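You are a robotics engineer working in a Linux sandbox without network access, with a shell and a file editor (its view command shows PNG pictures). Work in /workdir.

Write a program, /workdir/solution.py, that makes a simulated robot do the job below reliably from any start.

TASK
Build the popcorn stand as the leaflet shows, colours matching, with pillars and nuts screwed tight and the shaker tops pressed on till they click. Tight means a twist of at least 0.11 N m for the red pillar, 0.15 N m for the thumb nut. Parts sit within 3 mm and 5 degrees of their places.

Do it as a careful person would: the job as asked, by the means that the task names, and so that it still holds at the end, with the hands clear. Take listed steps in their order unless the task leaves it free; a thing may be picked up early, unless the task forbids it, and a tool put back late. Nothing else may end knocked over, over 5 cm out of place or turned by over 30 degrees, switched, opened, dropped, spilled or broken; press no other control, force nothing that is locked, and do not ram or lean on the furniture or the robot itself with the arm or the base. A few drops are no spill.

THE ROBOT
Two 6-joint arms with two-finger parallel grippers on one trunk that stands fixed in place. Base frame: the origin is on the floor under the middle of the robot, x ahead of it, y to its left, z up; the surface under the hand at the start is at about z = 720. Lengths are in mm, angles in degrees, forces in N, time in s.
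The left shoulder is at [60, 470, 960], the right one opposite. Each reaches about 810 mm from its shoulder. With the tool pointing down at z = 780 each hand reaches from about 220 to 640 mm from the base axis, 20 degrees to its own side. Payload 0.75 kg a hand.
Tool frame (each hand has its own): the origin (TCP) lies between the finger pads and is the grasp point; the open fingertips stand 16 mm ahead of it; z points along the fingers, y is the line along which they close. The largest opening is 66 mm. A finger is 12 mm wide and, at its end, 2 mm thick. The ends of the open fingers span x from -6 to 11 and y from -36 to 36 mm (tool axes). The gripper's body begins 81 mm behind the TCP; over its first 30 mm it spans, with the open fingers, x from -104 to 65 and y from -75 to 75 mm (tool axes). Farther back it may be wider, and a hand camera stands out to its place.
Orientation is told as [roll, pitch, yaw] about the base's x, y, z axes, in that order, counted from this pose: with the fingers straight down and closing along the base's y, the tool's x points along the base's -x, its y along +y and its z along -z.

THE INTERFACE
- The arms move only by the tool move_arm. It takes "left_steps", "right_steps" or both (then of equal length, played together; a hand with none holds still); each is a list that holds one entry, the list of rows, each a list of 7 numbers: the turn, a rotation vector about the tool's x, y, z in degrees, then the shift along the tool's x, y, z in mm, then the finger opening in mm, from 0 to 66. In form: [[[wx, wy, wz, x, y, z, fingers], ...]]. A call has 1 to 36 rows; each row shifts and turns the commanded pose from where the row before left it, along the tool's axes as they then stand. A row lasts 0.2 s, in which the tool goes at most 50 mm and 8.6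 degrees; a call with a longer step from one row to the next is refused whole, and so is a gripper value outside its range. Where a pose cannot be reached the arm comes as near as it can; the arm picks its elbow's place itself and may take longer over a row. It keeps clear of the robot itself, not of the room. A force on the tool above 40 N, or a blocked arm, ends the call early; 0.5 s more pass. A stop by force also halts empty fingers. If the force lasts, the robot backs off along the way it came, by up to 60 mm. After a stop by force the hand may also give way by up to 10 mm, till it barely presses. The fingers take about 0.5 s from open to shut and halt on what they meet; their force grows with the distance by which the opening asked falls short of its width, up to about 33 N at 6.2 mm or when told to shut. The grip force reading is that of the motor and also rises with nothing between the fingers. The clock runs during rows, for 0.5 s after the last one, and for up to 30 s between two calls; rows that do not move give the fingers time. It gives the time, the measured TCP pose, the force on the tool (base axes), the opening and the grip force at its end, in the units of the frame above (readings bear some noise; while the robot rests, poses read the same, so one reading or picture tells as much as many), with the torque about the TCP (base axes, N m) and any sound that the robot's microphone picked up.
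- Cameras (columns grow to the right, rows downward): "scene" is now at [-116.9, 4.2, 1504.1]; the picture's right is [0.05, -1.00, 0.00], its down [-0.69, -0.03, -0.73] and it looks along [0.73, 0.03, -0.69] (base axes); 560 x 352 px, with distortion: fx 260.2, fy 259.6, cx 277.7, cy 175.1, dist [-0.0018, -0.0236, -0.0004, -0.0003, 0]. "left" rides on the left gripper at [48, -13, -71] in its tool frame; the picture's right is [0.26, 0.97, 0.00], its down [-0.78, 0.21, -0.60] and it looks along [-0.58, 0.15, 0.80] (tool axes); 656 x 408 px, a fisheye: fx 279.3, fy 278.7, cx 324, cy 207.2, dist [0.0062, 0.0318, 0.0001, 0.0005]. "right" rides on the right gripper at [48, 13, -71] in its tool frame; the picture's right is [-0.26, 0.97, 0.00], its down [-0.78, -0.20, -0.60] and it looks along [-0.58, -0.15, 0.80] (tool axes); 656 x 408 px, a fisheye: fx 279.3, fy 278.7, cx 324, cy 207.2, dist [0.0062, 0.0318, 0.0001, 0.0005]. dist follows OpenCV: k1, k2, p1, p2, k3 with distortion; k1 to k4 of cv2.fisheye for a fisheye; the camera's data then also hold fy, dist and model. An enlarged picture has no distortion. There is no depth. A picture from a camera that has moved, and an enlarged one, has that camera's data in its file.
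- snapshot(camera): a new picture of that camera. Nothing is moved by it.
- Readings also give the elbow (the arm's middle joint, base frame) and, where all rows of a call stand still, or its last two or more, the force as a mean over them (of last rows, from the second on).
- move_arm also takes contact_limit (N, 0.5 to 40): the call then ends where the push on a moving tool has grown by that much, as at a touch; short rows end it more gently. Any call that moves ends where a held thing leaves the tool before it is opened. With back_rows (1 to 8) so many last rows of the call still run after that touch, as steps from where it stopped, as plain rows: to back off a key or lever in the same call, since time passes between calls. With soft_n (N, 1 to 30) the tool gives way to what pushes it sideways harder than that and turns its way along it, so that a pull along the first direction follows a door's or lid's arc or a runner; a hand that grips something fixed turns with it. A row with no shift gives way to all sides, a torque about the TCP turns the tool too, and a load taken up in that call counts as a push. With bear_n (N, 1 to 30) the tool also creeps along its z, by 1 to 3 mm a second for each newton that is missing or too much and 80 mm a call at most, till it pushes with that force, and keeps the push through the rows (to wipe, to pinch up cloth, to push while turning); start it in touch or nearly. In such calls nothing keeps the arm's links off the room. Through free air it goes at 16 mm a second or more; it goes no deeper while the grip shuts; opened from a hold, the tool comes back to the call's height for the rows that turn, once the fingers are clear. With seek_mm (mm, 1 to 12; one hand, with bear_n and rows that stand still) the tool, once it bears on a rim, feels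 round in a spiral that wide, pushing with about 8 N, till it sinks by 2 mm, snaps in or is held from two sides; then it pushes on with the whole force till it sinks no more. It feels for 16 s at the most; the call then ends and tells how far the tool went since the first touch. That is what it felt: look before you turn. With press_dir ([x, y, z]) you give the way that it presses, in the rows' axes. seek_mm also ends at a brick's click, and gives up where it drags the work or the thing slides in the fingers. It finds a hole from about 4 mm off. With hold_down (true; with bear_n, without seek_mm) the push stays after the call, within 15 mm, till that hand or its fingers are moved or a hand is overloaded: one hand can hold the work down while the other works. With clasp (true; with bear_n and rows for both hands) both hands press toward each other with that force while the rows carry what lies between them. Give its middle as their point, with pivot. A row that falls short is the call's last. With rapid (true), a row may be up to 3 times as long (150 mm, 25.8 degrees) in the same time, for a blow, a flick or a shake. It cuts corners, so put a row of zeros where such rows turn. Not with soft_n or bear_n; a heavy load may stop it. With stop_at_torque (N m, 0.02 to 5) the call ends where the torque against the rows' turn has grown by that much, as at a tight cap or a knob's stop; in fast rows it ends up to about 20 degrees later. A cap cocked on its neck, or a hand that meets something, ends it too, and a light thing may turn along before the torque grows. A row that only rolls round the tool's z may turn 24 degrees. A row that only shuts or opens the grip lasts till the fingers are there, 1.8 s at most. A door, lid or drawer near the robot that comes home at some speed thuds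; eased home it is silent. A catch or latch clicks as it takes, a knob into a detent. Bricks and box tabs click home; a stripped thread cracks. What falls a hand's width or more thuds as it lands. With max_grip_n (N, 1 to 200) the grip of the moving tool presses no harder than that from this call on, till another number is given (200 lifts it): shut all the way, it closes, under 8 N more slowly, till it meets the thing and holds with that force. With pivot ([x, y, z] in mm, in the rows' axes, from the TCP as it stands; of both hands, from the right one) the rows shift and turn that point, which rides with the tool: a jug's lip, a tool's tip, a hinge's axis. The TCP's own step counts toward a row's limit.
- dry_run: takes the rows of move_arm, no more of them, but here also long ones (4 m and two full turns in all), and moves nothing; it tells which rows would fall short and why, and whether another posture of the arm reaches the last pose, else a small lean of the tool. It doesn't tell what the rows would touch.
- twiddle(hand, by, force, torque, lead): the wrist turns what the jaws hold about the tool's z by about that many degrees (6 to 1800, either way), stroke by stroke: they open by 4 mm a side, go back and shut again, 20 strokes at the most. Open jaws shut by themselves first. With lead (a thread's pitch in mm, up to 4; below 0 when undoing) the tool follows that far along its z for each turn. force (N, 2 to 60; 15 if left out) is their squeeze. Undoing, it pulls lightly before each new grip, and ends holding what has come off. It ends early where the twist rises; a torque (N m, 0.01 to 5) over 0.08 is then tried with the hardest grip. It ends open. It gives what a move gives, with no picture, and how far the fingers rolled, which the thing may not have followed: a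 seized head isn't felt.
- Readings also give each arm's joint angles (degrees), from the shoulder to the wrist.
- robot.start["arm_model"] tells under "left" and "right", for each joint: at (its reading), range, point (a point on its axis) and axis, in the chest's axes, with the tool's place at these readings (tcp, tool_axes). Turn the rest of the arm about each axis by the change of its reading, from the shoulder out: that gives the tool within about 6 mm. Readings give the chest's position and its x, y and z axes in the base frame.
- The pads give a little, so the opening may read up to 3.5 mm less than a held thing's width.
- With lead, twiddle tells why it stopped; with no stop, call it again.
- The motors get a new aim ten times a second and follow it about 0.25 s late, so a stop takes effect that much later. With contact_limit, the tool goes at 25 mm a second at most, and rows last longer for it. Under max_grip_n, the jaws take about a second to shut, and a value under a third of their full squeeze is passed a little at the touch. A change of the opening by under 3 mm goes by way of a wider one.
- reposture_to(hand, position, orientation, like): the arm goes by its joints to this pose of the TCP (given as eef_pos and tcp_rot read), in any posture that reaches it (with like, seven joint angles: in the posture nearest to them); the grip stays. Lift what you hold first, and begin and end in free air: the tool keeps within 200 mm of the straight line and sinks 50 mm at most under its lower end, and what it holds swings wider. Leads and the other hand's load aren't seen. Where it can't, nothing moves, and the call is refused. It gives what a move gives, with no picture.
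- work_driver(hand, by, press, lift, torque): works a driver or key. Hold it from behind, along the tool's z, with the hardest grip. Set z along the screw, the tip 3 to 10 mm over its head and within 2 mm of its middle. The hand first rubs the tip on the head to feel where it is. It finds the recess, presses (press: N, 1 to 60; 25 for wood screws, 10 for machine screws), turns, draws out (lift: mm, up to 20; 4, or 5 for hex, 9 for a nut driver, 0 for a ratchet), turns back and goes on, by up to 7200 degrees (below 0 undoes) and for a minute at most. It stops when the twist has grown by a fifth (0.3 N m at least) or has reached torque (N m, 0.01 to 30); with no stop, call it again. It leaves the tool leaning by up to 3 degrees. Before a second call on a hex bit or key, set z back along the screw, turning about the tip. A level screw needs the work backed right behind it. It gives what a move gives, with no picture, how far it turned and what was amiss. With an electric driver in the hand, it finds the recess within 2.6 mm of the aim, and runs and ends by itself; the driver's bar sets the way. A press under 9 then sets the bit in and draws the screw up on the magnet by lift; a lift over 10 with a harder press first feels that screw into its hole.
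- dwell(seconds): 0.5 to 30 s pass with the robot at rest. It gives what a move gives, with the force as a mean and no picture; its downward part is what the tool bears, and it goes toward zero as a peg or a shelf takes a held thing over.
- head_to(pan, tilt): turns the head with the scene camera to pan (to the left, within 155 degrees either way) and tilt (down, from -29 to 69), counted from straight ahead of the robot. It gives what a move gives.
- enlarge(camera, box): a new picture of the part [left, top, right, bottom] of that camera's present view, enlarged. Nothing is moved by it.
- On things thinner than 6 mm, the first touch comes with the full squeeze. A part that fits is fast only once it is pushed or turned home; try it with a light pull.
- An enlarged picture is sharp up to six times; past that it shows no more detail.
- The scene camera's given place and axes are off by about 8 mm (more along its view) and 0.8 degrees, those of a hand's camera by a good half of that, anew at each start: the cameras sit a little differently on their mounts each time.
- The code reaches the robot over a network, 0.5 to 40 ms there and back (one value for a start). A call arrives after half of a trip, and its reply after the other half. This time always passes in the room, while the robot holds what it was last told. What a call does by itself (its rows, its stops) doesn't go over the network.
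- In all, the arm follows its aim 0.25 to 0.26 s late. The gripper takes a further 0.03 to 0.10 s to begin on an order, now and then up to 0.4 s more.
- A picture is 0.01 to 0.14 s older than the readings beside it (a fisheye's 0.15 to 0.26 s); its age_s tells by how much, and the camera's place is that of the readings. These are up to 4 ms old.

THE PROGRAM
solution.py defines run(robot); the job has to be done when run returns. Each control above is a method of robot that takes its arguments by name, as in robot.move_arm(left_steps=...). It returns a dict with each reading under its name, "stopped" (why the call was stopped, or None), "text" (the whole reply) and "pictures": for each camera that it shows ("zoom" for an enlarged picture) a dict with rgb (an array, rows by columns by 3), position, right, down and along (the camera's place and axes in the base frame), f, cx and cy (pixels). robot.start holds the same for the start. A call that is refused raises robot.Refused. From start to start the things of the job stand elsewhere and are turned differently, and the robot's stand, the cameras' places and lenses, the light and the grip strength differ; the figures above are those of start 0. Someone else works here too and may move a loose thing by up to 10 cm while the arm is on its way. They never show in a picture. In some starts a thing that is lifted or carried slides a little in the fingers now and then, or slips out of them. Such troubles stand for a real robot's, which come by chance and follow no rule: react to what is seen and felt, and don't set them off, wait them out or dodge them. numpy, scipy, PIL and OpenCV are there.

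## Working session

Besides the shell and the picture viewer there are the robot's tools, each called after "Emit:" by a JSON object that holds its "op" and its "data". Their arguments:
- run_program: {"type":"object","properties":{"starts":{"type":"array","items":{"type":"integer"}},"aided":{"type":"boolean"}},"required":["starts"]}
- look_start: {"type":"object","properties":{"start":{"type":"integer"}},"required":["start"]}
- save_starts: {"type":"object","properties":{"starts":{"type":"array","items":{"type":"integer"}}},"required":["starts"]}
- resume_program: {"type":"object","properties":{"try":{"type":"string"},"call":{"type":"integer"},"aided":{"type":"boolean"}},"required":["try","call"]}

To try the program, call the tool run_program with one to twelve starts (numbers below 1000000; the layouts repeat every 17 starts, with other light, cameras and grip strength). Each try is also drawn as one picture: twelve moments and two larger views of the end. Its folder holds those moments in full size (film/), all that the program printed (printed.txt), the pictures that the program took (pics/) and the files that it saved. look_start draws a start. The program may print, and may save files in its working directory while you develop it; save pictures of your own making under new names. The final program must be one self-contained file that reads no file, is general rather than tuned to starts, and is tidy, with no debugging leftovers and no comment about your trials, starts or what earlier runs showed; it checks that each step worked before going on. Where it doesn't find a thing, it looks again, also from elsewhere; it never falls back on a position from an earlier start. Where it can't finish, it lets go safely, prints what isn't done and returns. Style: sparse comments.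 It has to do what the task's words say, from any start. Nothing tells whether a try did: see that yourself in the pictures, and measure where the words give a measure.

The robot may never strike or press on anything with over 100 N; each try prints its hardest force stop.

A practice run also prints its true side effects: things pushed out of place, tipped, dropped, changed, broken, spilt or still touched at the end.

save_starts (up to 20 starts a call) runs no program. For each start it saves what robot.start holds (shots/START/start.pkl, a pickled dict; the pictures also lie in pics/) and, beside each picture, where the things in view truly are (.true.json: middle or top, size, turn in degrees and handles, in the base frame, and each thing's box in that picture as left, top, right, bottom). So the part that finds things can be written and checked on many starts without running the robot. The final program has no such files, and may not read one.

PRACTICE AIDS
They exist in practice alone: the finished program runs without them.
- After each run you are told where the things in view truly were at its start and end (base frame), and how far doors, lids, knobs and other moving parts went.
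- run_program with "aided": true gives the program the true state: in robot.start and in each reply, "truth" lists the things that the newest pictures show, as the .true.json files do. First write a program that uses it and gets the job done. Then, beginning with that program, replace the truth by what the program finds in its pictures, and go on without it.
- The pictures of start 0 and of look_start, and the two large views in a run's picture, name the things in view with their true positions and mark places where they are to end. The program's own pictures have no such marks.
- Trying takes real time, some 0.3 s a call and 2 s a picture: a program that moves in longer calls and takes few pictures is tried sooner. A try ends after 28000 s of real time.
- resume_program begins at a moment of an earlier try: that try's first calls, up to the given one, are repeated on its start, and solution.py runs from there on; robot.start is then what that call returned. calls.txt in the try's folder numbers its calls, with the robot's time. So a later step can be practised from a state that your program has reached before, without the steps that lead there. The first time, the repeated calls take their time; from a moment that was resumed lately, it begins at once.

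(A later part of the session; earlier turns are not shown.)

View /workdir/v/a.png

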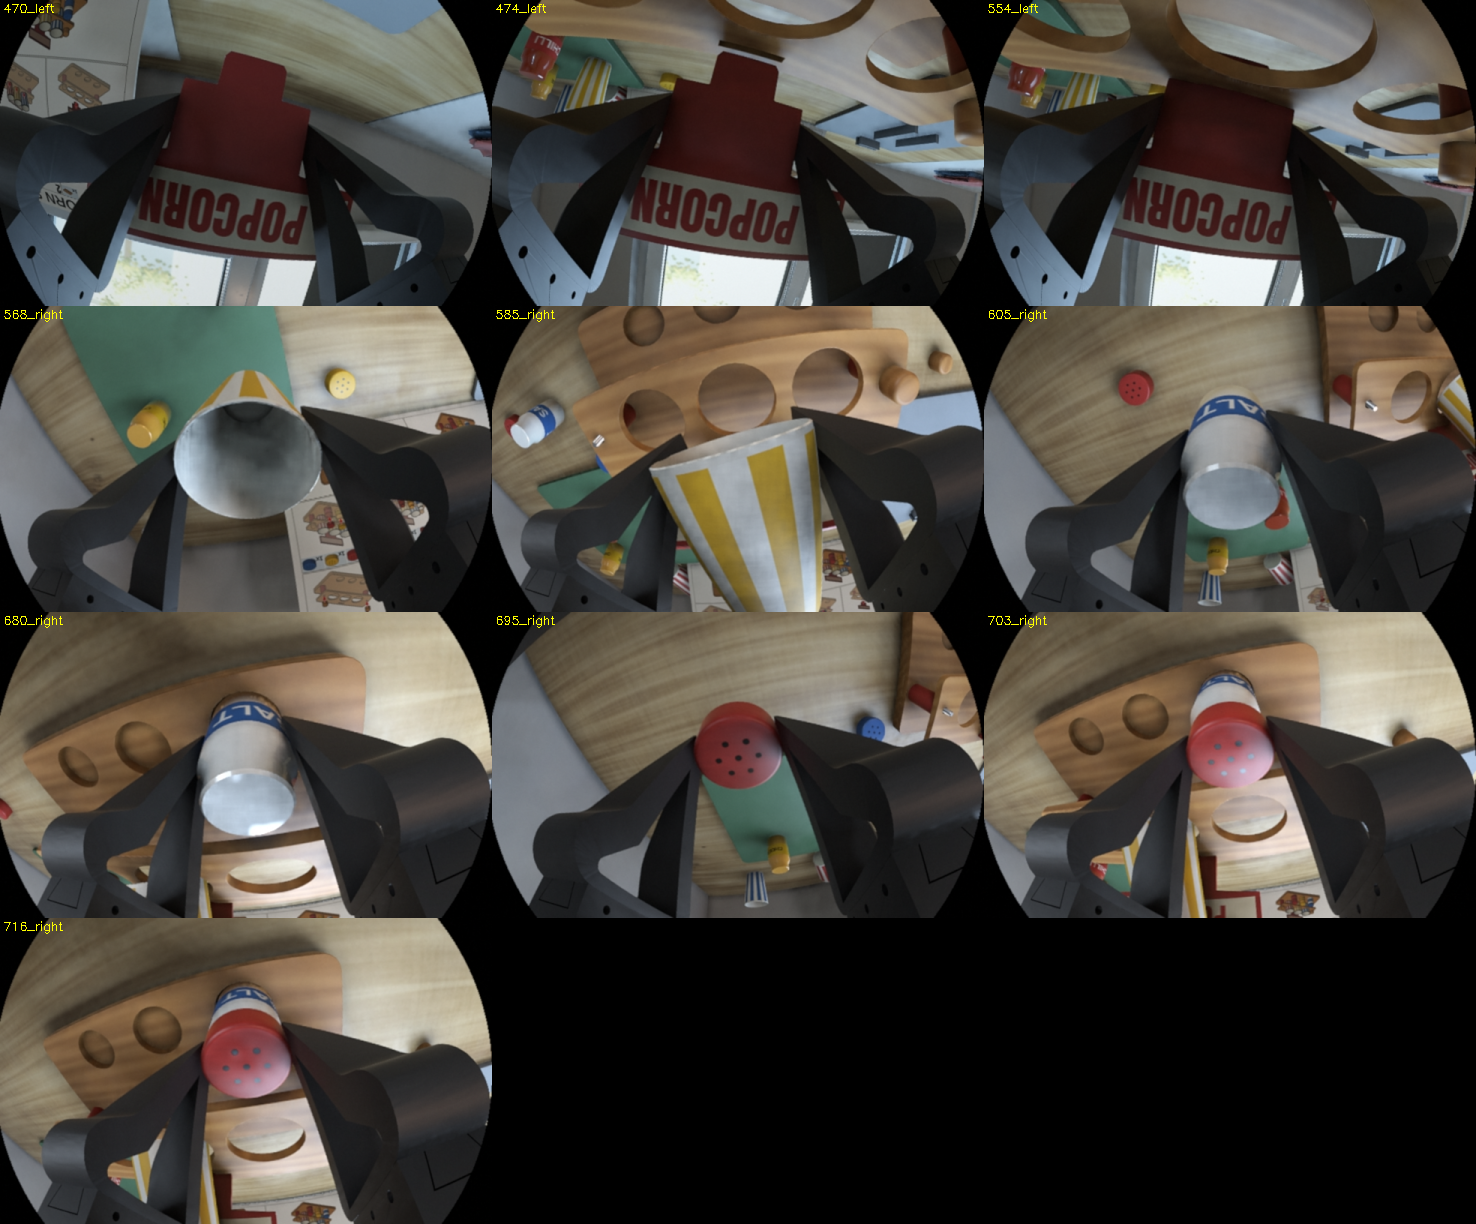

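```bash
cd /workdir && ls && ls runs src v | head -120
```

```text
fitcam.py
fitkin.py
lay.py
maps.py
mont.py
pics
plane.py
rect.py
runs
shots
solution.py
src
start0
t1.py
t2.py
t3.py
t4.py
t5.py
v
runs:
002_start1
003_start0
005_start1
005_start15
005_start17
005_start2
005_start3
005_start4
005_start5
005_start7
005_start8
006_start19
006_start2
007_start12
007_start29
008_start12
009_start12
009_start8
010_start12
011_start12
012_start12
013_start12
013_start29
014_start12
015_start12
016_start12
016_start2
016_start29
017_start12
018_start12
019_start12
020_start12
021_start12
022_start12
023_start12

src:
a_arm.py
base0.py
dbg.py
lab.py
lab2.py

v:
a.png
allo.pkl
allo12.pkl
b.png
maps.png
```

```bash
cd /workdir && cat src/a_arm.py src/dbg.py src/lab2.py
```

```text
"""Builds the popcorn stand with two arms.

Lengths are in mm and angles in degrees, in the robot's base frame.
"""
import cv2
import numpy as np
from scipy.optimize import least_squares
from scipy.spatial.transform import Rotation

X, Y, Z = np.eye(3)
DOWN = np.diag([-1.0, 1.0, -1.0])


class Setback(Exception):
    """A step did not work this time."""


# ---------------------------------------------------------------- geometry

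def vec(*values):
    return np.array(values, float)


def norm(v):
    return np.linalg.norm(v, axis=-1)


def unit(v):
    return v / (norm(v)[..., None] + 1e-12)


def rot(v):
    return Rotation.from_rotvec(v, degrees=True).as_matrix()


def rotvec(R):
    return Rotation.from_matrix(R).as_rotvec(degrees=True)


def about(i, j, angle):
    a = np.radians(angle)
    R = np.zeros(np.shape(a) + (3, 3))
    R[..., 3 - i - j, 3 - i - j] = 1
    R[..., i, i] = R[..., j, j] = np.cos(a)
    R[..., j, i] = np.sin(a)
    R[..., i, j] = -R[..., j, i]
    return R


def rx(angle):
    return about(1, 2, angle)


def ry(angle):
    return about(2, 0, angle)


def rz(angle):
    return about(0, 1, angle)


def heading(v):
    return np.degrees(np.arctan2(v[..., 1], v[..., 0]))


def between(a, b):
    return np.degrees(np.arccos(np.clip((unit(a) * unit(b)).sum(-1), -1, 1)))


def wrap(angle):
    return (angle + 180) % 360 - 180


def swing(a, b):
    """The shortest rotation that takes direction a to direction b."""
    return rot(unit(np.cross(a, b) + [1e-9, 0, 0]) * between(a, b)[..., None])


# -------------------------------------------------------------------- arms

ELBOW, FOREARM, HAND = vec(59.55, 0, 300), 300.0, 199.7
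UPPER_ARM, ELBOW_BEND = norm(ELBOW), between(ELBOW, Z)
LOWEST = vec(-120, -60, 21, -150, 9, -172)
HIGHEST = vec(120, 69.8, 160, 150, 123, 172)
FRICTION = vec(0.15, 0.76, 0.4, 0.13, 0.14, 0.1)
OPEN = 66.0


class Arm:
    """One arm, steered in true joint angles with sag and friction fed forward."""

    def __init__(self, robot, side):
        self.robot, self.side = robot, side
        self.sign = 1 if side == 'left' else -1
        self.shoulder = vec(60, 470 * self.sign, 960)
        self.errors = np.zeros(12)  # joint offsets, camera shift, camera turn
        self.bias = np.zeros(6)
        self.opening = OPEN
        self.heard = ''
        self.read(robot.start)
        self.aim = self.raw - self.sag(self.raw)
        picture = robot.start['pictures'][side]
        self.mount = self.forward(self.raw)[1].T @ camera_axes(picture)

    def links(self, q):
        R = rz(q[..., 0]) @ ry(q[..., 1])
        elbow = self.shoulder + R @ ELBOW
        R = R @ ry(q[..., 2])
        wrist = elbow + R[..., 2] * FOREARM
        R = R @ rz(q[..., 3]) @ ry(q[..., 4]) @ rz(q[..., 5])
        return elbow, wrist, wrist + R[..., 2] * HAND, R

    def forward(self, q):
        return self.links(q)[2:]

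    def inverse(self, p, R):
        w = p - HAND * R[..., 2] - self.shoulder
        c = (norm(w) ** 2 - UPPER_ARM ** 2 - FOREARM ** 2) / (2 * UPPER_ARM * FOREARM)
        bend = np.arccos(np.clip(c, -1, 1))
        lift = np.arctan2(FOREARM * np.sin(bend), UPPER_ARM + FOREARM * np.cos(bend))
        q1, q2 = heading(w), between(w, Z) - np.degrees(lift) - ELBOW_BEND
        q3 = np.degrees(bend) + ELBOW_BEND
        M = np.swapaxes(rz(q1) @ ry(q2 + q3), -1, -2) @ R
        q6 = heading(M[..., 2, :] * [-1, 1, 1])
        return np.stack([q1, q2, q3, heading(M[..., 2]), between(M[..., 2], Z), q6], -1)

    def reaches(self, q, margin=0.0):
        q = q - self.errors[:6]
        return ((q > LOWEST + margin) & (q < HIGHEST - margin)).all(-1)

    def jacobian(self, q, tip=np.zeros(3)):
        p, R = self.forward(q + np.vstack([np.zeros(6), np.eye(6) * 0.01]))
        p = p + R @ tip
        return np.hstack([p[1:] - p[0], rotvec(R[1:] @ R[0].T)]).T / 0.01

    @staticmethod
    def sag(q):
        a, b, c = np.sin(np.radians([q[1] + ELBOW_BEND, q[1] + q[2], q[1] + q[2] + q[4]]))
        return vec(0, 0.82 * a + 0.6 * b + 0.21 * c, 0.4 * b + 0.09 * c, 0, 0.1 * b + 0.3 * c, 0)

    def camera(self, raw, errors):
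        p, R = self.forward(raw + errors[:6])
        place = vec(48.05, -12.73 * self.sign, -70.95) + errors[6:9]
        return p + R @ place, R @ rot(errors[9:]) @ self.mount

    def read(self, reply):
        """Takes in a reply; the rounded joint readings are refined by the pose."""
        def get(name):
            return np.array(reply[f'{self.side}_{name}'], float)
        q = get('joint angles')[[0, 1, 3, 4, 5, 6]]
        q[[0, 3, 5]] *= -self.sign
        p, R = self.forward(q)
        told = Rotation.from_euler('xyz', get('tcp_rot'), degrees=True).as_matrix() @ DOWN
        weight = vec(0.4, 0.4, 0.4, 1, 1, 1)
        J = self.jacobian(q) * weight[:, None]
        miss = np.r_[get('eef_pos') - p, rotvec(told @ R.T)] * weight
        self.raw = q + np.linalg.solve(J.T @ J + np.eye(6), J.T @ miss)
        self.force, self.torque = get('wrist_force'), get('wrist_torque')
        self.width = float(get('gripper_width'))
        self.stopped = reply.get('stopped')
        self.heard += reply.get('text', '').lower()
        self.reply = reply  #dbg
        self.update()

    def update(self):
        self.q = self.raw + self.errors[:6]
        self.p, self.R = self.forward(self.q)

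    def anchor(self):
        """Sets the commanded pose anew, so that it is known exactly."""
        p, R = self.forward(self.raw - self.sag(self.raw))
        like = np.insert(self.raw * [-self.sign, 1, 1, -self.sign, 1, -self.sign], 2, 0)
        turn = Rotation.from_matrix(R @ DOWN).as_euler('xyz', degrees=True)
        self.aim, self.bias = self.raw - self.sag(self.raw), np.zeros(6)
        try:
            self.read(self.robot.reposture_to(hand=self.side, position=p.tolist(),
                                              orientation=turn.tolist(), like=like.tolist()))
        except self.robot.Refused:
            log('anchor refused')
            pass

    def send(self, aims, **options):
        """Plays commanded joint angles as rows; False if the robot stopped."""
        rows = []
        for aim in aims:
            (p0, R0), (p1, R1) = self.forward(self.aim), self.forward(aim)
            turn = rotvec(R0.T @ R1)
            limit = 23.5 if norm(turn[:2]) < 1e-4 and norm((R0.T @ (p1 - p0))[:2]) < 1e-3 else 8.5
            n = int(max(norm(turn) / limit, norm(p1 - p0) / 49)) + 1
            for i in range(n):
                shift = (R0 @ rot(turn * i / n)).T @ (p1 - p0) / n
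                rows.append(np.r_[turn / n, shift, self.opening].round(4).tolist())
            self.aim = np.array(aim)
        for i in range(0, len(rows), 36):
            reply = self.robot.move_arm(**{self.side + '_steps': [rows[i:i + 36]]}, **options)
            self.read(reply)
            self.stopped = self.stopped or next((k for k in reply if 'out of reach' in k), None)
            log_move(self, len(rows))
            if self.stopped:
                self.aim = self.raw.copy()
                return False
        return True

    def lag(self):
        """How far each joint's command runs ahead of the joint."""
        return self.aim + self.sag(self.raw) - self.bias - self.raw

    def follow(self, path, free=True, **options):
        """Moves through true joint angles; free moves also train the bias."""
        lead, last, aims = np.clip(self.lag(), -FRICTION, FRICTION), self.q, []
        start = self.q
        for q in path:
            lead = np.clip(lead + (q - last) * 16, -FRICTION, FRICTION)
            aims.append(q - self.errors[:6] - self.sag(q) + self.bias + lead)
            last = q
        done = self.send(aims, **options)
        if done and free:
            driven = (abs(lead) >= FRICTION) & (abs(last - start) > 0.03)
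            self.bias = np.clip(self.bias + 0.35 * driven * (last - self.q), -0.8, 0.8)
        return done

    def line(self, p, R, step=10.0, start=None):
        """Joint angles along a straight line of the tool."""
        q = self.q if start is None else start
        p0, R0 = self.forward(q)
        turn = rotvec(R @ R0.T)
        n = int(max(norm(p - p0) / step, norm(turn) / 7)) + 1
        t = np.arange(1, n + 1)[:, None] / n
        return self.inverse(p0 + (p - p0) * t, rot(turn * t) @ R0)

    def arc(self, a, b):
        """Joint angles along a straight line of the joints."""
        p, R = self.forward(a + (b - a) * np.linspace(0, 1, 13)[:, None])
        turns = norm(rotvec(R[1:] @ np.swapaxes(R[:-1], 1, 2)))
        n = int(12 * max(norm(np.diff(p, axis=0)).max() / 42, turns.max() / 7.6)) + 1
        return a + (b - a) * np.arange(1, n + 1)[:, None] / n

    def slide(self, p, R=None, step=10.0, **options):
        path = self.line(p, self.R if R is None else R, step)
        if not self.reaches(path, -2.5).all():
            raise Setback('a place is out of reach')
        return self.follow(path, **options)

    def settle(self, p, R, within=0.6, tip=np.zeros(3), height=1.5, turn=1.0, tries=6):
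        """Corrects in free air until the tool's point `tip` stands where it should."""
        weight = 1 / vec(within, within, height, 1, 1, turn)
        for _ in range(tries):
            miss = np.r_[p + R @ tip - self.p - self.R @ tip, rotvec(R @ self.R.T)] * weight
            if max(norm(miss[:2]), abs(miss[2]), norm(miss[3:5]), abs(miss[5])) < 1:
                return
            J = self.jacobian(self.q, tip) * weight[:, None]
            options = []
            for used in range(8):
                joints = [j for j in range(6) if j > 2 or used >> j & 1]
                change = np.zeros(6)
                A = J[:, joints]
                change[joints] = np.linalg.solve(A.T @ A + 0.05 * np.eye(len(joints)), A.T @ miss)
                options.append((norm(J @ change - miss) ** 2 + 0.2 * len(joints), change))
            change = min(options, key=lambda option: option[0])[1]
            if not self.follow([self.q + 0.9 * change * (abs(change) > 0.04)]):
                return

    def lower(self, p, R, step=2.5, push=6.0):
        """Sinks to p in short steps until something bears; gives the height left."""
        z = self.p[2]
        while self.p[2] > p[2] + 1 and z > self.p[2] - push:
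            z = min(z, self.p[2]) - min(step, max(self.p[2] - p[2], 1.5))
            q = self.inverse(vec(*p[:2], z), R)
            q[3:] = self.inverse(vec(*p[:2], max(z, self.p[2] - step)), R)[3:]
            if not self.follow([q], free=False):
                break
        return self.p[2] - p[2]

    def roll(self, angle, sink=0.0, step=23.0, **options):
        """Turns about the tool's axis."""
        n = int(abs(angle) / step) + 1
        p, R = self.forward(self.aim)
        t = np.arange(1, n + 1) / n
        return self.send(self.inverse(p + np.outer(t * sink, R[:, 2]), R @ rz(t * angle)), **options)

    def fingers(self, opening, **options):
        self.opening = float(np.clip(opening, 0, OPEN))
        self.send([self.aim] * 2, **options)


def camera_axes(picture):
    u, _, v = np.linalg.svd(np.c_[picture['right'], picture['down'], picture['along']])
    return u @ v

import pickle, time, sys
LOG = open('log.txt', 'w'); T0 = time.time()
np.set_printoptions(precision=2, suppress=True, linewidth=220)
def log(*a): print(*a, file=LOG, flush=True)
KNOWN = ('stopped', 'text', 't', 'truth', 'pictures', 'chest position', 'chest axes', 'head pan, tilt')
def log_move(A, n):
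    r = A.reply; f = sys._getframe(2); names = []
    while f and len(names) < 2:
        if f.f_code.co_name not in ('follow', 'send'): names.append(f.f_code.co_name)
        f = f.f_back
    x = {k: v for k, v in r.items() if k not in KNOWN and not k.startswith(('left_', 'right_')) and 'joints allow' not in k}
    log('    .', A.side[0], '<'.join(names), n, 't', r['t'], 'p', A.p.round(1), 'z', np.degrees(A.R[:2, 2]).round(1), 'q6 %.0f' % A.q[5], 'F', A.force, 'T', A.torque, 'w', A.width, r[A.side + '_grasp_force'], r['stopped'] or '', x or '')
def truths(A, name=''): return [t for t in A.reply['truth'] if name in t['name']]
def truth(A, *names): log('  truth', [(t['name'], t['centre'], t['yaw'], t['tilt']) for t in A.reply.get('truth', []) if any(n in t['name'] for n in names)])

def arms(robot):
    if 'pictures' not in robot.start or 'left' not in robot.start['pictures'] or 'right' not in robot.start['pictures']:
        robot.start['pictures'] = {s: robot.snapshot(camera=s)['pictures'][s] for s in ('left', 'right')}
    L, R = Arm(robot, 'left'), Arm(robot, 'right')
    L.errors[:] = [-.85, .14, -.25, 2.03, -.19, -.11, -3.95, 1.44, 1.36, -.28, -.07, 0]
    R.errors[:] = [1.27, .18, .01, -3.7, -.5, -.68, -1.09, -1.01, 0, .22, .05, 0]
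    for A in (L, R): A.update(); A.anchor()
    return L, R
def to(A, p, R, g=None):
    if g is not None: A.opening = g
    A.follow(A.arc(A.q, A.inverse(p, R)))
def park(A): to(A, vec(250, 430 * A.sign, 1080), DOWN, 66)
def tool(A, P, tilt=0, spin=0): return rz(heading(P - A.shoulder)) @ ry(-tilt) @ DOWN @ rz(spin)
def zoom(A, box=(174, 0, 474, 300)): return A.robot.enlarge(camera=A.side, box=list(box))['pictures']['zoom']
def near(A, name, p): return min(truths(A, name), key=lambda t: norm(vec(*t['centre'])[:2] - p[:2]))
def take(A, p, R, g, up=880, **kw):
    to(A, vec(*(p - 40 * R[:, 2])[:2], up), R, g); A.slide(p - 40 * R[:, 2], R, 30); A.slide(p, R, 10); A.settle(p, R, 1); A.fingers(0, **kw)
    A.slide(vec(p[0], p[1], up), R, 25)
def take(A, p, R, g, up=880, **kw):
    to(A, vec(*(p - 40 * R[:, 2])[:2], up), R, g); A.slide(p - 40 * R[:, 2], R, 30); A.settle(p - 40 * R[:, 2], R, 1.5, height=4); A.slide(p+2*Z, R, 10); A.settle(p, R, .7); A.fingers(0, **kw)
    e = A.R.T @ (p - A.p); e[1] = 0
    A.slide(vec(p[0], p[1], up), R, 25); return e
def let(A, g, up=880):
    A.opening = g; A.follow([A.q] * 3, free=False); A.slide(A.p - 25 * A.R[:, 2], step=10); A.slide(vec(*A.p[:2], up), step=30)
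def insert(A, p, R, e, depth, up=880):
    p = p - R @ e
    to(A, vec(*p[:2], up), R); A.slide(p + 10 * Z, R, 25)
    for d in [(0, 0), (0, 0), (1.5, 0), (0, 1.5), (-1.5, 0), (0, -1.5), (2,2), (-2,2), (-2,-2), (2,-2)]:
        P = p + vec(*d, 0); log('try', d, P)
        A.slide(P + 3 * Z, R, 3); A.settle(P + 3 * Z, R, .7, turn=.4)
        if A.lower(P - min(depth, 7) * Z, R) < min(depth, 7) - 3.5 or depth < 3: break
    if depth > 7: A.lower(vec(*A.p[:2], p[2] - depth), R, 5, 5)
def screw(A, g=36):
    total = 0; hot = 0
    for k in range(9):
        while A.q[5] < 140:
            a = min(168 - A.q[5], 45 if total > 900 else 160); A.roll(a, a / 360); total += a
            hot = hot + 1 if A.torque[2] > .11 else 0
            if hot >= 2: log('TIGHT', total); return
        A.fingers(g); A.roll(-165 - A.q[5]); A.fingers(0)
def ease(A):
    A.send([A.raw - A.sag(A.raw) + A.bias])
def let(A, g, up=880):
    ease(A); A.fingers(g); A.slide(A.p - 25 * A.R[:, 2], step=10); A.slide(vec(*A.p[:2], up), step=30)
def screw(A, g=36, hots=3):
    total = 0; hot = 0; p0 = A.p.copy()
    for k in range(8):
        while A.q[5] < 140:
            a = min(168 - A.q[5], 23 if hot else 45 if total > 600 else 160); A.roll(a, a / 360); total += a
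            hot = hot + 1 if A.torque[2] > .11 else 0
            if hot >= hots: log('TIGHT', total); return
        ease(A); A.fingers(g); A.roll(-165 - A.q[5]); A.fingers(0); A.follow([A.inverse(A.p - Z, swing(A.R[:, 2], -Z) @ A.R)], free=False); truth(A, 'nut')
def screw(A, g=36):
    total = 0
    for k in range(12):
        q6 = A.q[5]; a = 135 - q6
        ok = A.roll(a, a / 360, stop_at_torque=.12); total += A.q[5] - q6
        if not ok or A.torque[2] > .15: log('TIGHT', total); return
        p = A.p.copy(); R = swing(A.R[:, 2], -Z) @ A.R @ rz(-270)
        ease(A); A.fingers(g); A.roll(-270); A.settle(p, R, .6, height=.8); A.fingers(0); truth(A, 'nut')
```

```bash
cd /workdir
cat fitcam.py; cat t3.py; cat lay.py; cat maps.py; cat mont.py
```

```text
import pickle,numpy as np,cv2,sys
from scipy.spatial.transform import Rotation as Rot
from scipy.optimize import least_squares
exec(open('src/base0.py').read().replace("LOG=open('log.txt','w')","LOG=sys.stdout"))
np.set_printoptions(precision=2,suppress=True,linewidth=200)
def project(c,pos,R,P):
    d=(P-pos)@R
    if c.get('model')=='fisheye':
        r=np.hypot(d[...,0],d[...,1])+1e-9; th=np.arctan2(r,d[...,2]); k=c['dist']; t2=th*th
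        s=th*(1+t2*(k[0]+t2*(k[1]+t2*(k[2]+t2*k[3]))))/r
    else: s=1/d[...,2]
    return np.stack([c['f']*d[...,0]*s+c['cx'],c.get('fy',c['f'])*d[...,1]*s+c['cy']],-1)
def camR(c):
    M=np.c_[c['right'],c['down'],c['along']];u,_,v=np.linalg.svd(M);return u@v
def rrect(a,b,r,step=4):
    P=[];T=[]
    for k,(sx,sy) in enumerate([(1,1),(-1,1),(-1,-1),(1,-1)]):
        t=np.radians(k*90+np.linspace(10,80,4)); c=np.array([sx*(a-r),sy*(b-r)])
        P+=list(c+r*np.c_[np.cos(t),np.sin(t)]);T+=list(np.c_[-np.sin(t),np.cos(t)])
    for s in(1,-1):
        for x in np.arange(-a+r,a-r,step): P.append([x,s*b]);T.append([-s,0])
        for y in np.arange(-b+r,b-r,step): P.append([s*a,y]);T.append([0,s])
    return np.array(P),np.array(T)
def circ(c,r,n):
    t=np.linspace(0,2*np.pi,n,endpoint=False);return np.array(c)+r*np.c_[np.cos(t),np.sin(t)],np.c_[-np.sin(t),np.cos(t)]
def base_model(g):
    parts=[rrect(135,g[0],g[1])]+[circ((k*g[2],g[3]),g[4],32) for k in(-1,0,1)]
    P=np.vstack([p for p,t in parts]);T=np.vstack([t for p,t in parts])
    return np.c_[P,0*P[:,0]],np.c_[T,0*P[:,0]]
def feat(c):
    l=np.log(cv2.GaussianBlur(c['rgb'].astype('f4'),(0,0),.7)+8)
    return np.dstack([l.mean(2),2.5*(l[...,0]-l[...,1]),1.5*(l[...,2]-l[...,1])])
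def samp(I,uv): 
    sh=uv.shape[:-1]; uv=uv.reshape(sh[0],-1,2).astype('f4'); return cv2.remap(I,uv[...,0],uv[...,1],cv2.INTER_LINEAR).reshape(*sh,-1)
def edges(c,I,M,pos,R,P,T,L):
    uv=project(c,pos,R,P);t=project(c,pos,R,P+T*.1)-uv;t/=np.linalg.norm(t,axis=1)[:,None];n=np.c_[t[:,1],-t[:,0]]
    o=np.arange(-L-1,L+1.01,.5)
    S=sum(samp(I,uv[:,None]+n[:,None]*o[None,:,None]+t[:,None]*k) for k in(-1.5,0,1.5))/3
    G=np.linalg.norm(S[:,2:]-S[:,:-2],axis=2);o=o[1:-1]
    ok=samp(M,uv[:,None]+n[:,None]*o[None,:,None])[...,0]>.99
    pk=(G[:,1:-1]>=G[:,2:])&(G[:,1:-1]>G[:,:-2])&ok[:,1:-1]
    sc=pk*G[:,1:-1]/(G[:,1:-1]+.03)*np.exp(-.5*(o[1:-1]/L)**2)
    j=sc.argmax(1)+1;i=np.arange(len(P));a,b,d=G[i,j-1],G[i,j],G[i,j+1]
    off=o[j]+.25*np.clip((a-d)/(a-2*b+d-1e-9),-1,1)
    return uv+n*off[:,None],n,sc.max(1)*ok[:,len(o)//2]
def fit(c,M,B,yaw,g):
    I=feat(c);P0,T0=base_model(g);pos=c['position'].copy();R=camR(c)
    P=P0@rz(yaw).T+B;T=T0@rz(yaw).T
    gx=cv2.Sobel(cv2.GaussianBlur(I,(0,0),1.),-1,1,0)/8;gy=cv2.Sobel(cv2.GaussianBlur(I,(0,0),1.),-1,0,1)/8
    J=np.dstack([(gx*gx-gy*gy).sum(2),2*(gx*gy).sum(2)]);J=J/(np.linalg.norm(J,axis=2)[...,None]+.02**2)*M[...,None];J=cv2.GaussianBlur(J,(0,0),1.5)
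    uv=project(c,pos,R,P);t=project(c,pos,R,P+T*.1)-uv;a=2*np.arctan2(-t[:,0],t[:,1]);e=np.c_[np.cos(a),np.sin(a)]
    rng=np.random.default_rng(0);mu=np.zeros(6);sd=np.diag([3,3,3,8,8,8.])**2
    for it in range(10):
        X=rng.multivariate_normal(mu,sd,1500 if it<2 else 500);Rs=Rot.from_rotvec(X[:,:3],degrees=True).as_matrix()@R
        s=(samp(J,project(c,pos+X[:,None,3:],Rs,P[::2]))*e[::2]).sum((1,2));k=np.argsort(-s)[:30];mu=X[k].mean(0);sd=np.cov(X[k].T)*1.3
    x=X[k[0]]
    f=lambda x:(pos+x[3:],Rot.from_rotvec(x[:3],degrees=True).as_matrix()@R)
    for L in(5,3,2,1.5):
        e,n,w=edges(c,I,M,*f(x),P,T,L)
        r=least_squares(lambda x:((project(c,*f(x),P)-e)*n).sum(1)*w,x,loss='cauchy',f_scale=L/6);x=r.x
    return f(x),(e,n,w),np.median(np.abs(r.fun[w>.3])),((np.abs(r.fun)<.4)&(w>.3)).sum()
if __name__=='__main__':
  g=np.array([82.5,12,66,-52.5,20]);allo=[]
  for D in sys.argv[1:]:
    m,data=pickle.load(open(D+'/data.pkl','rb'));out=[];ims=[]
    b=[t for t in data[0][1]['truth'] if 'base' in t['name']][0];B=np.array(b['centre'][:2]+[740.])
    for side in('left','right'):
        mx=np.percentile([cv2.GaussianBlur(c['rgb'],(0,0),1).max(2) for s,r,c in data if s==side][:26],75,axis=0)
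        M=cv2.erode((mx>np.percentile(mx,90)*.55).astype('f4'),np.ones((7,7)))
        for s,r,c in data:
            if s!=side: continue
            (pos,R),obs,res,n=fit(c,M,B,b['yaw'],g)
            out.append((side,r,c['position'],camR(c),pos,R,res,n));allo.append((c,pos,R,obs,B,b['yaw']))
            im=c['rgb'].copy();P=base_model(g)[0]@rz(b['yaw']).T+B
            for u in project(c,pos,R,P): cv2.circle(im,tuple(np.int32(u.round())),1,(0,255,0),-1)
            for u in project(c,c['position'],camR(c),P): cv2.circle(im,tuple(np.int32(u.round())),1,(255,0,255),-1)
            ims.append(im)
    pickle.dump(out,open(D+'/poses.pkl','wb'))
    for o in out[:14]+out[-8:]: print(o[0],qof(o[0],o[1]).round(),'dp',o[4]-o[2],'dR',Rot.from_matrix(o[5]@o[3].T).as_rotvec(degrees=True),round(o[6],2),o[7])
  cv2.imwrite('v/a.png',cv2.resize(np.vstack([np.hstack(ims[:3]),np.hstack(ims[-3:])])[...,::-1],None,fx=.8,fy=.8,interpolation=cv2.INTER_AREA))
  pickle.dump(allo,open('v/allo.pkl','wb'))
from fitkin import *
import types
ns={};exec(open('src/lab.py').read().replace("LOG=open('log.txt','w')","LOG=None"),ns)
np.set_printoptions(precision=2,suppress=True,linewidth=250)
CR={'left':Rot.from_rotvec([-31.17,-24.02,72.42],degrees=True).as_matrix(),'right':Rot.from_rotvec([-25.65,-33.37,100.78],degrees=True).as_matrix()}
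def fk2(side,q,l):
    R=rz(q[0])@ry(q[1]); p=SH[side]+l[:3]+R@[59.55,0,300+l[3]]; R=R@ry(q[2]); p=p+R@[0,0,300.+l[4]]
    R=R@rz(q[3])@ry(q[4])@rz(q[5]); return p+R@[0,0,199.7],R
out=loadD('runs/007_start12');obs=[]
for k,side in enumerate(('left','right')):
    for i in [i for i,o in enumerate(out) if o[0]==side][:26]:
        if out[i][7]>130:
            A=ns['Arm'](types.SimpleNamespace(start=out[i][1]),side);obs.append((k,side,A.q,allo[i]))
def res(x):
    g=x[-9:];P0=base_model(np.array([82.5,12,66,-52.5,20]))[0];n0=len(P0)-96
    P0[:n0,1]*=1+g[4]/82.5;P0[:n0,0]*=1+g[5]/135;P0[n0:]=base_model(np.array([82.5,12,66+g[6],-52.5+g[7],20+g[8]]))[0][n0:]
    P=P0@rz(94+g[3]).T+[445,-16,740]+g[:3];o=[]
    for k,side,q,(c,_,_,(e,n,w),B,yaw) in obs:
        a=x[k*23:k*23+23];p,R=fk2(side,q+a[:6]+a[17:23]*(q-[(2*k-1)*45,30,80,0,50,0])/100,a[12:17])
        o.append(((project(c,p+R@([48.05,(2*k-1)*12.73,-70.95]+a[6:9]),R@Rot.from_rotvec(a[9:12],degrees=True).as_matrix()@CR[side],P)-e)*n).sum(1)[w>.4])
    return np.r_[np.concatenate(o),x*.1,x[[11,34]]*5]
for name,fa in(('basic',list(range(12))),('links',list(range(12))+[15,16]),('shoulder',list(range(15))),('scale',list(range(12))+list(range(17,23)))):
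    free=fa+[23+i for i in fa]+list(range(46,55))
    def f(y):
        x=np.zeros(55);x[free]=y;return res(x)
    r=least_squares(f,np.zeros(len(free)),loss='soft_l1',f_scale=.3,max_nfev=25);n=len(fa)
    print(name,np.median(abs(r.fun)).round(3),round(r.cost,1));print(r.x[:n]);print(r.x[n:2*n]);print(r.x[2*n:])
import json,sys,glob
for s in map(int,sys.argv[1:]):
    th={}
    for c in ['scene','left','right']:
        for t in json.load(open(f'shots/{s}/pics/000_{c}.true.json'))['things']:
            th[(t['name'],tuple(t['centre']))]=t
    print('---',s,len(th))
    for k in sorted(th):
        t=th[k]; print('  %-27s'%t['name'],[int(x) for x in t['centre']],[int(x) for x in t['size']],int(t['yaw']),t['tilt'],[int(x) for x in t['foot_top_z']],{a:b for a,b in t.items() if a not in('name','centre','size','yaw','tilt','foot_top_z','box')} or '')
import json,sys,cv2,numpy as np
def things(s):
    th={}
    for c in ['scene','left','right']:
        for t in json.load(open(f'shots/{s}/pics/000_{c}.true.json'))['things']:
            th[(t['name'],tuple(t['centre']))]=t
    return list(th.values())
def draw(s,k=.36):
    im=np.full((int(620*k),int(1300*k),3),235,np.uint8)
    P=lambda x,y:(int((650-y)*k),int((840-x)*k))
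    for sy in(470,-470):
        cv2.circle(im,P(60,sy),int(597*k),(190,190,190),1)
    for t in sorted(things(s),key=lambda t:t['centre'][2]):
        n=t['name'];x,y,z=t['centre'];a,b,h=t['size']
        col=(200,80,0) if 'blue' in n or 'salt' in n else (0,190,220) if 'yellow' in n or 'cheese' in n else (0,0,200) if 'red' in n or 'chilli' in n else (70,110,150)
        if a>100:
            c,sn=np.cos(np.radians(t['yaw'])),np.sin(np.radians(t['yaw']))
            f=lambda u,v:P(x+c*u-sn*v,y+sn*u+c*v)
            cv2.polylines(im,[np.array([f(i*a/2,j*b/2) for i,j in((1,1),(-1,1),(-1,-1),(1,-1))])],True,col,1)
            if 'base' in n:
                for i in(-66,0,66): cv2.circle(im,f(i,-53),int(19*k),col,1)
        else:
            cv2.circle(im,P(x,y),int(a/2*k),col,-1 if 'top' not in n else 2)
            if t['tilt']>5: cv2.putText(im,str(t['tilt']),P(x,y-25),0,.35,(0,0,0),1)
    cv2.putText(im,'L%d'%s,(3,14),0,.5,(0,0,0),1);cv2.rectangle(im,(0,0),(im.shape[1]-1,im.shape[0]-1),(0,0,0),1)
    return im
if __name__=='__main__':
    I=[draw(s) for s in range(18)]
    cv2.imwrite('v/maps.png',np.vstack([np.hstack(I[i:i+3]) for i in range(0,18,3)]))
import sys, cv2, numpy as np
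# usage: mont.py out cols scale files...
out=sys.argv[1]; cols=int(sys.argv[2]); sc=float(sys.argv[3]); fs=sys.argv[4:]
ims=[cv2.imread(f) for f in fs]
ims=[cv2.resize(i,None,fx=sc,fy=sc,interpolation=cv2.INTER_CUBIC if sc>1 else cv2.INTER_AREA) for i in ims]
h=max(i.shape[0] for i in ims); w=max(i.shape[1] for i in ims)
rows=(len(ims)+cols-1)//cols
M=np.zeros((rows*h,cols*w,3),np.uint8)
for k,i in enumerate(ims):
    y,x=(k//cols)*h,(k%cols)*w
    M[y:y+i.shape[0],x:x+i.shape[1]]=i
    cv2.putText(M,fs[k].split('/')[-1][:-4],(x+3,y+12),0,0.4,(0,255,255),1)
cv2.imwrite(out,M)
```

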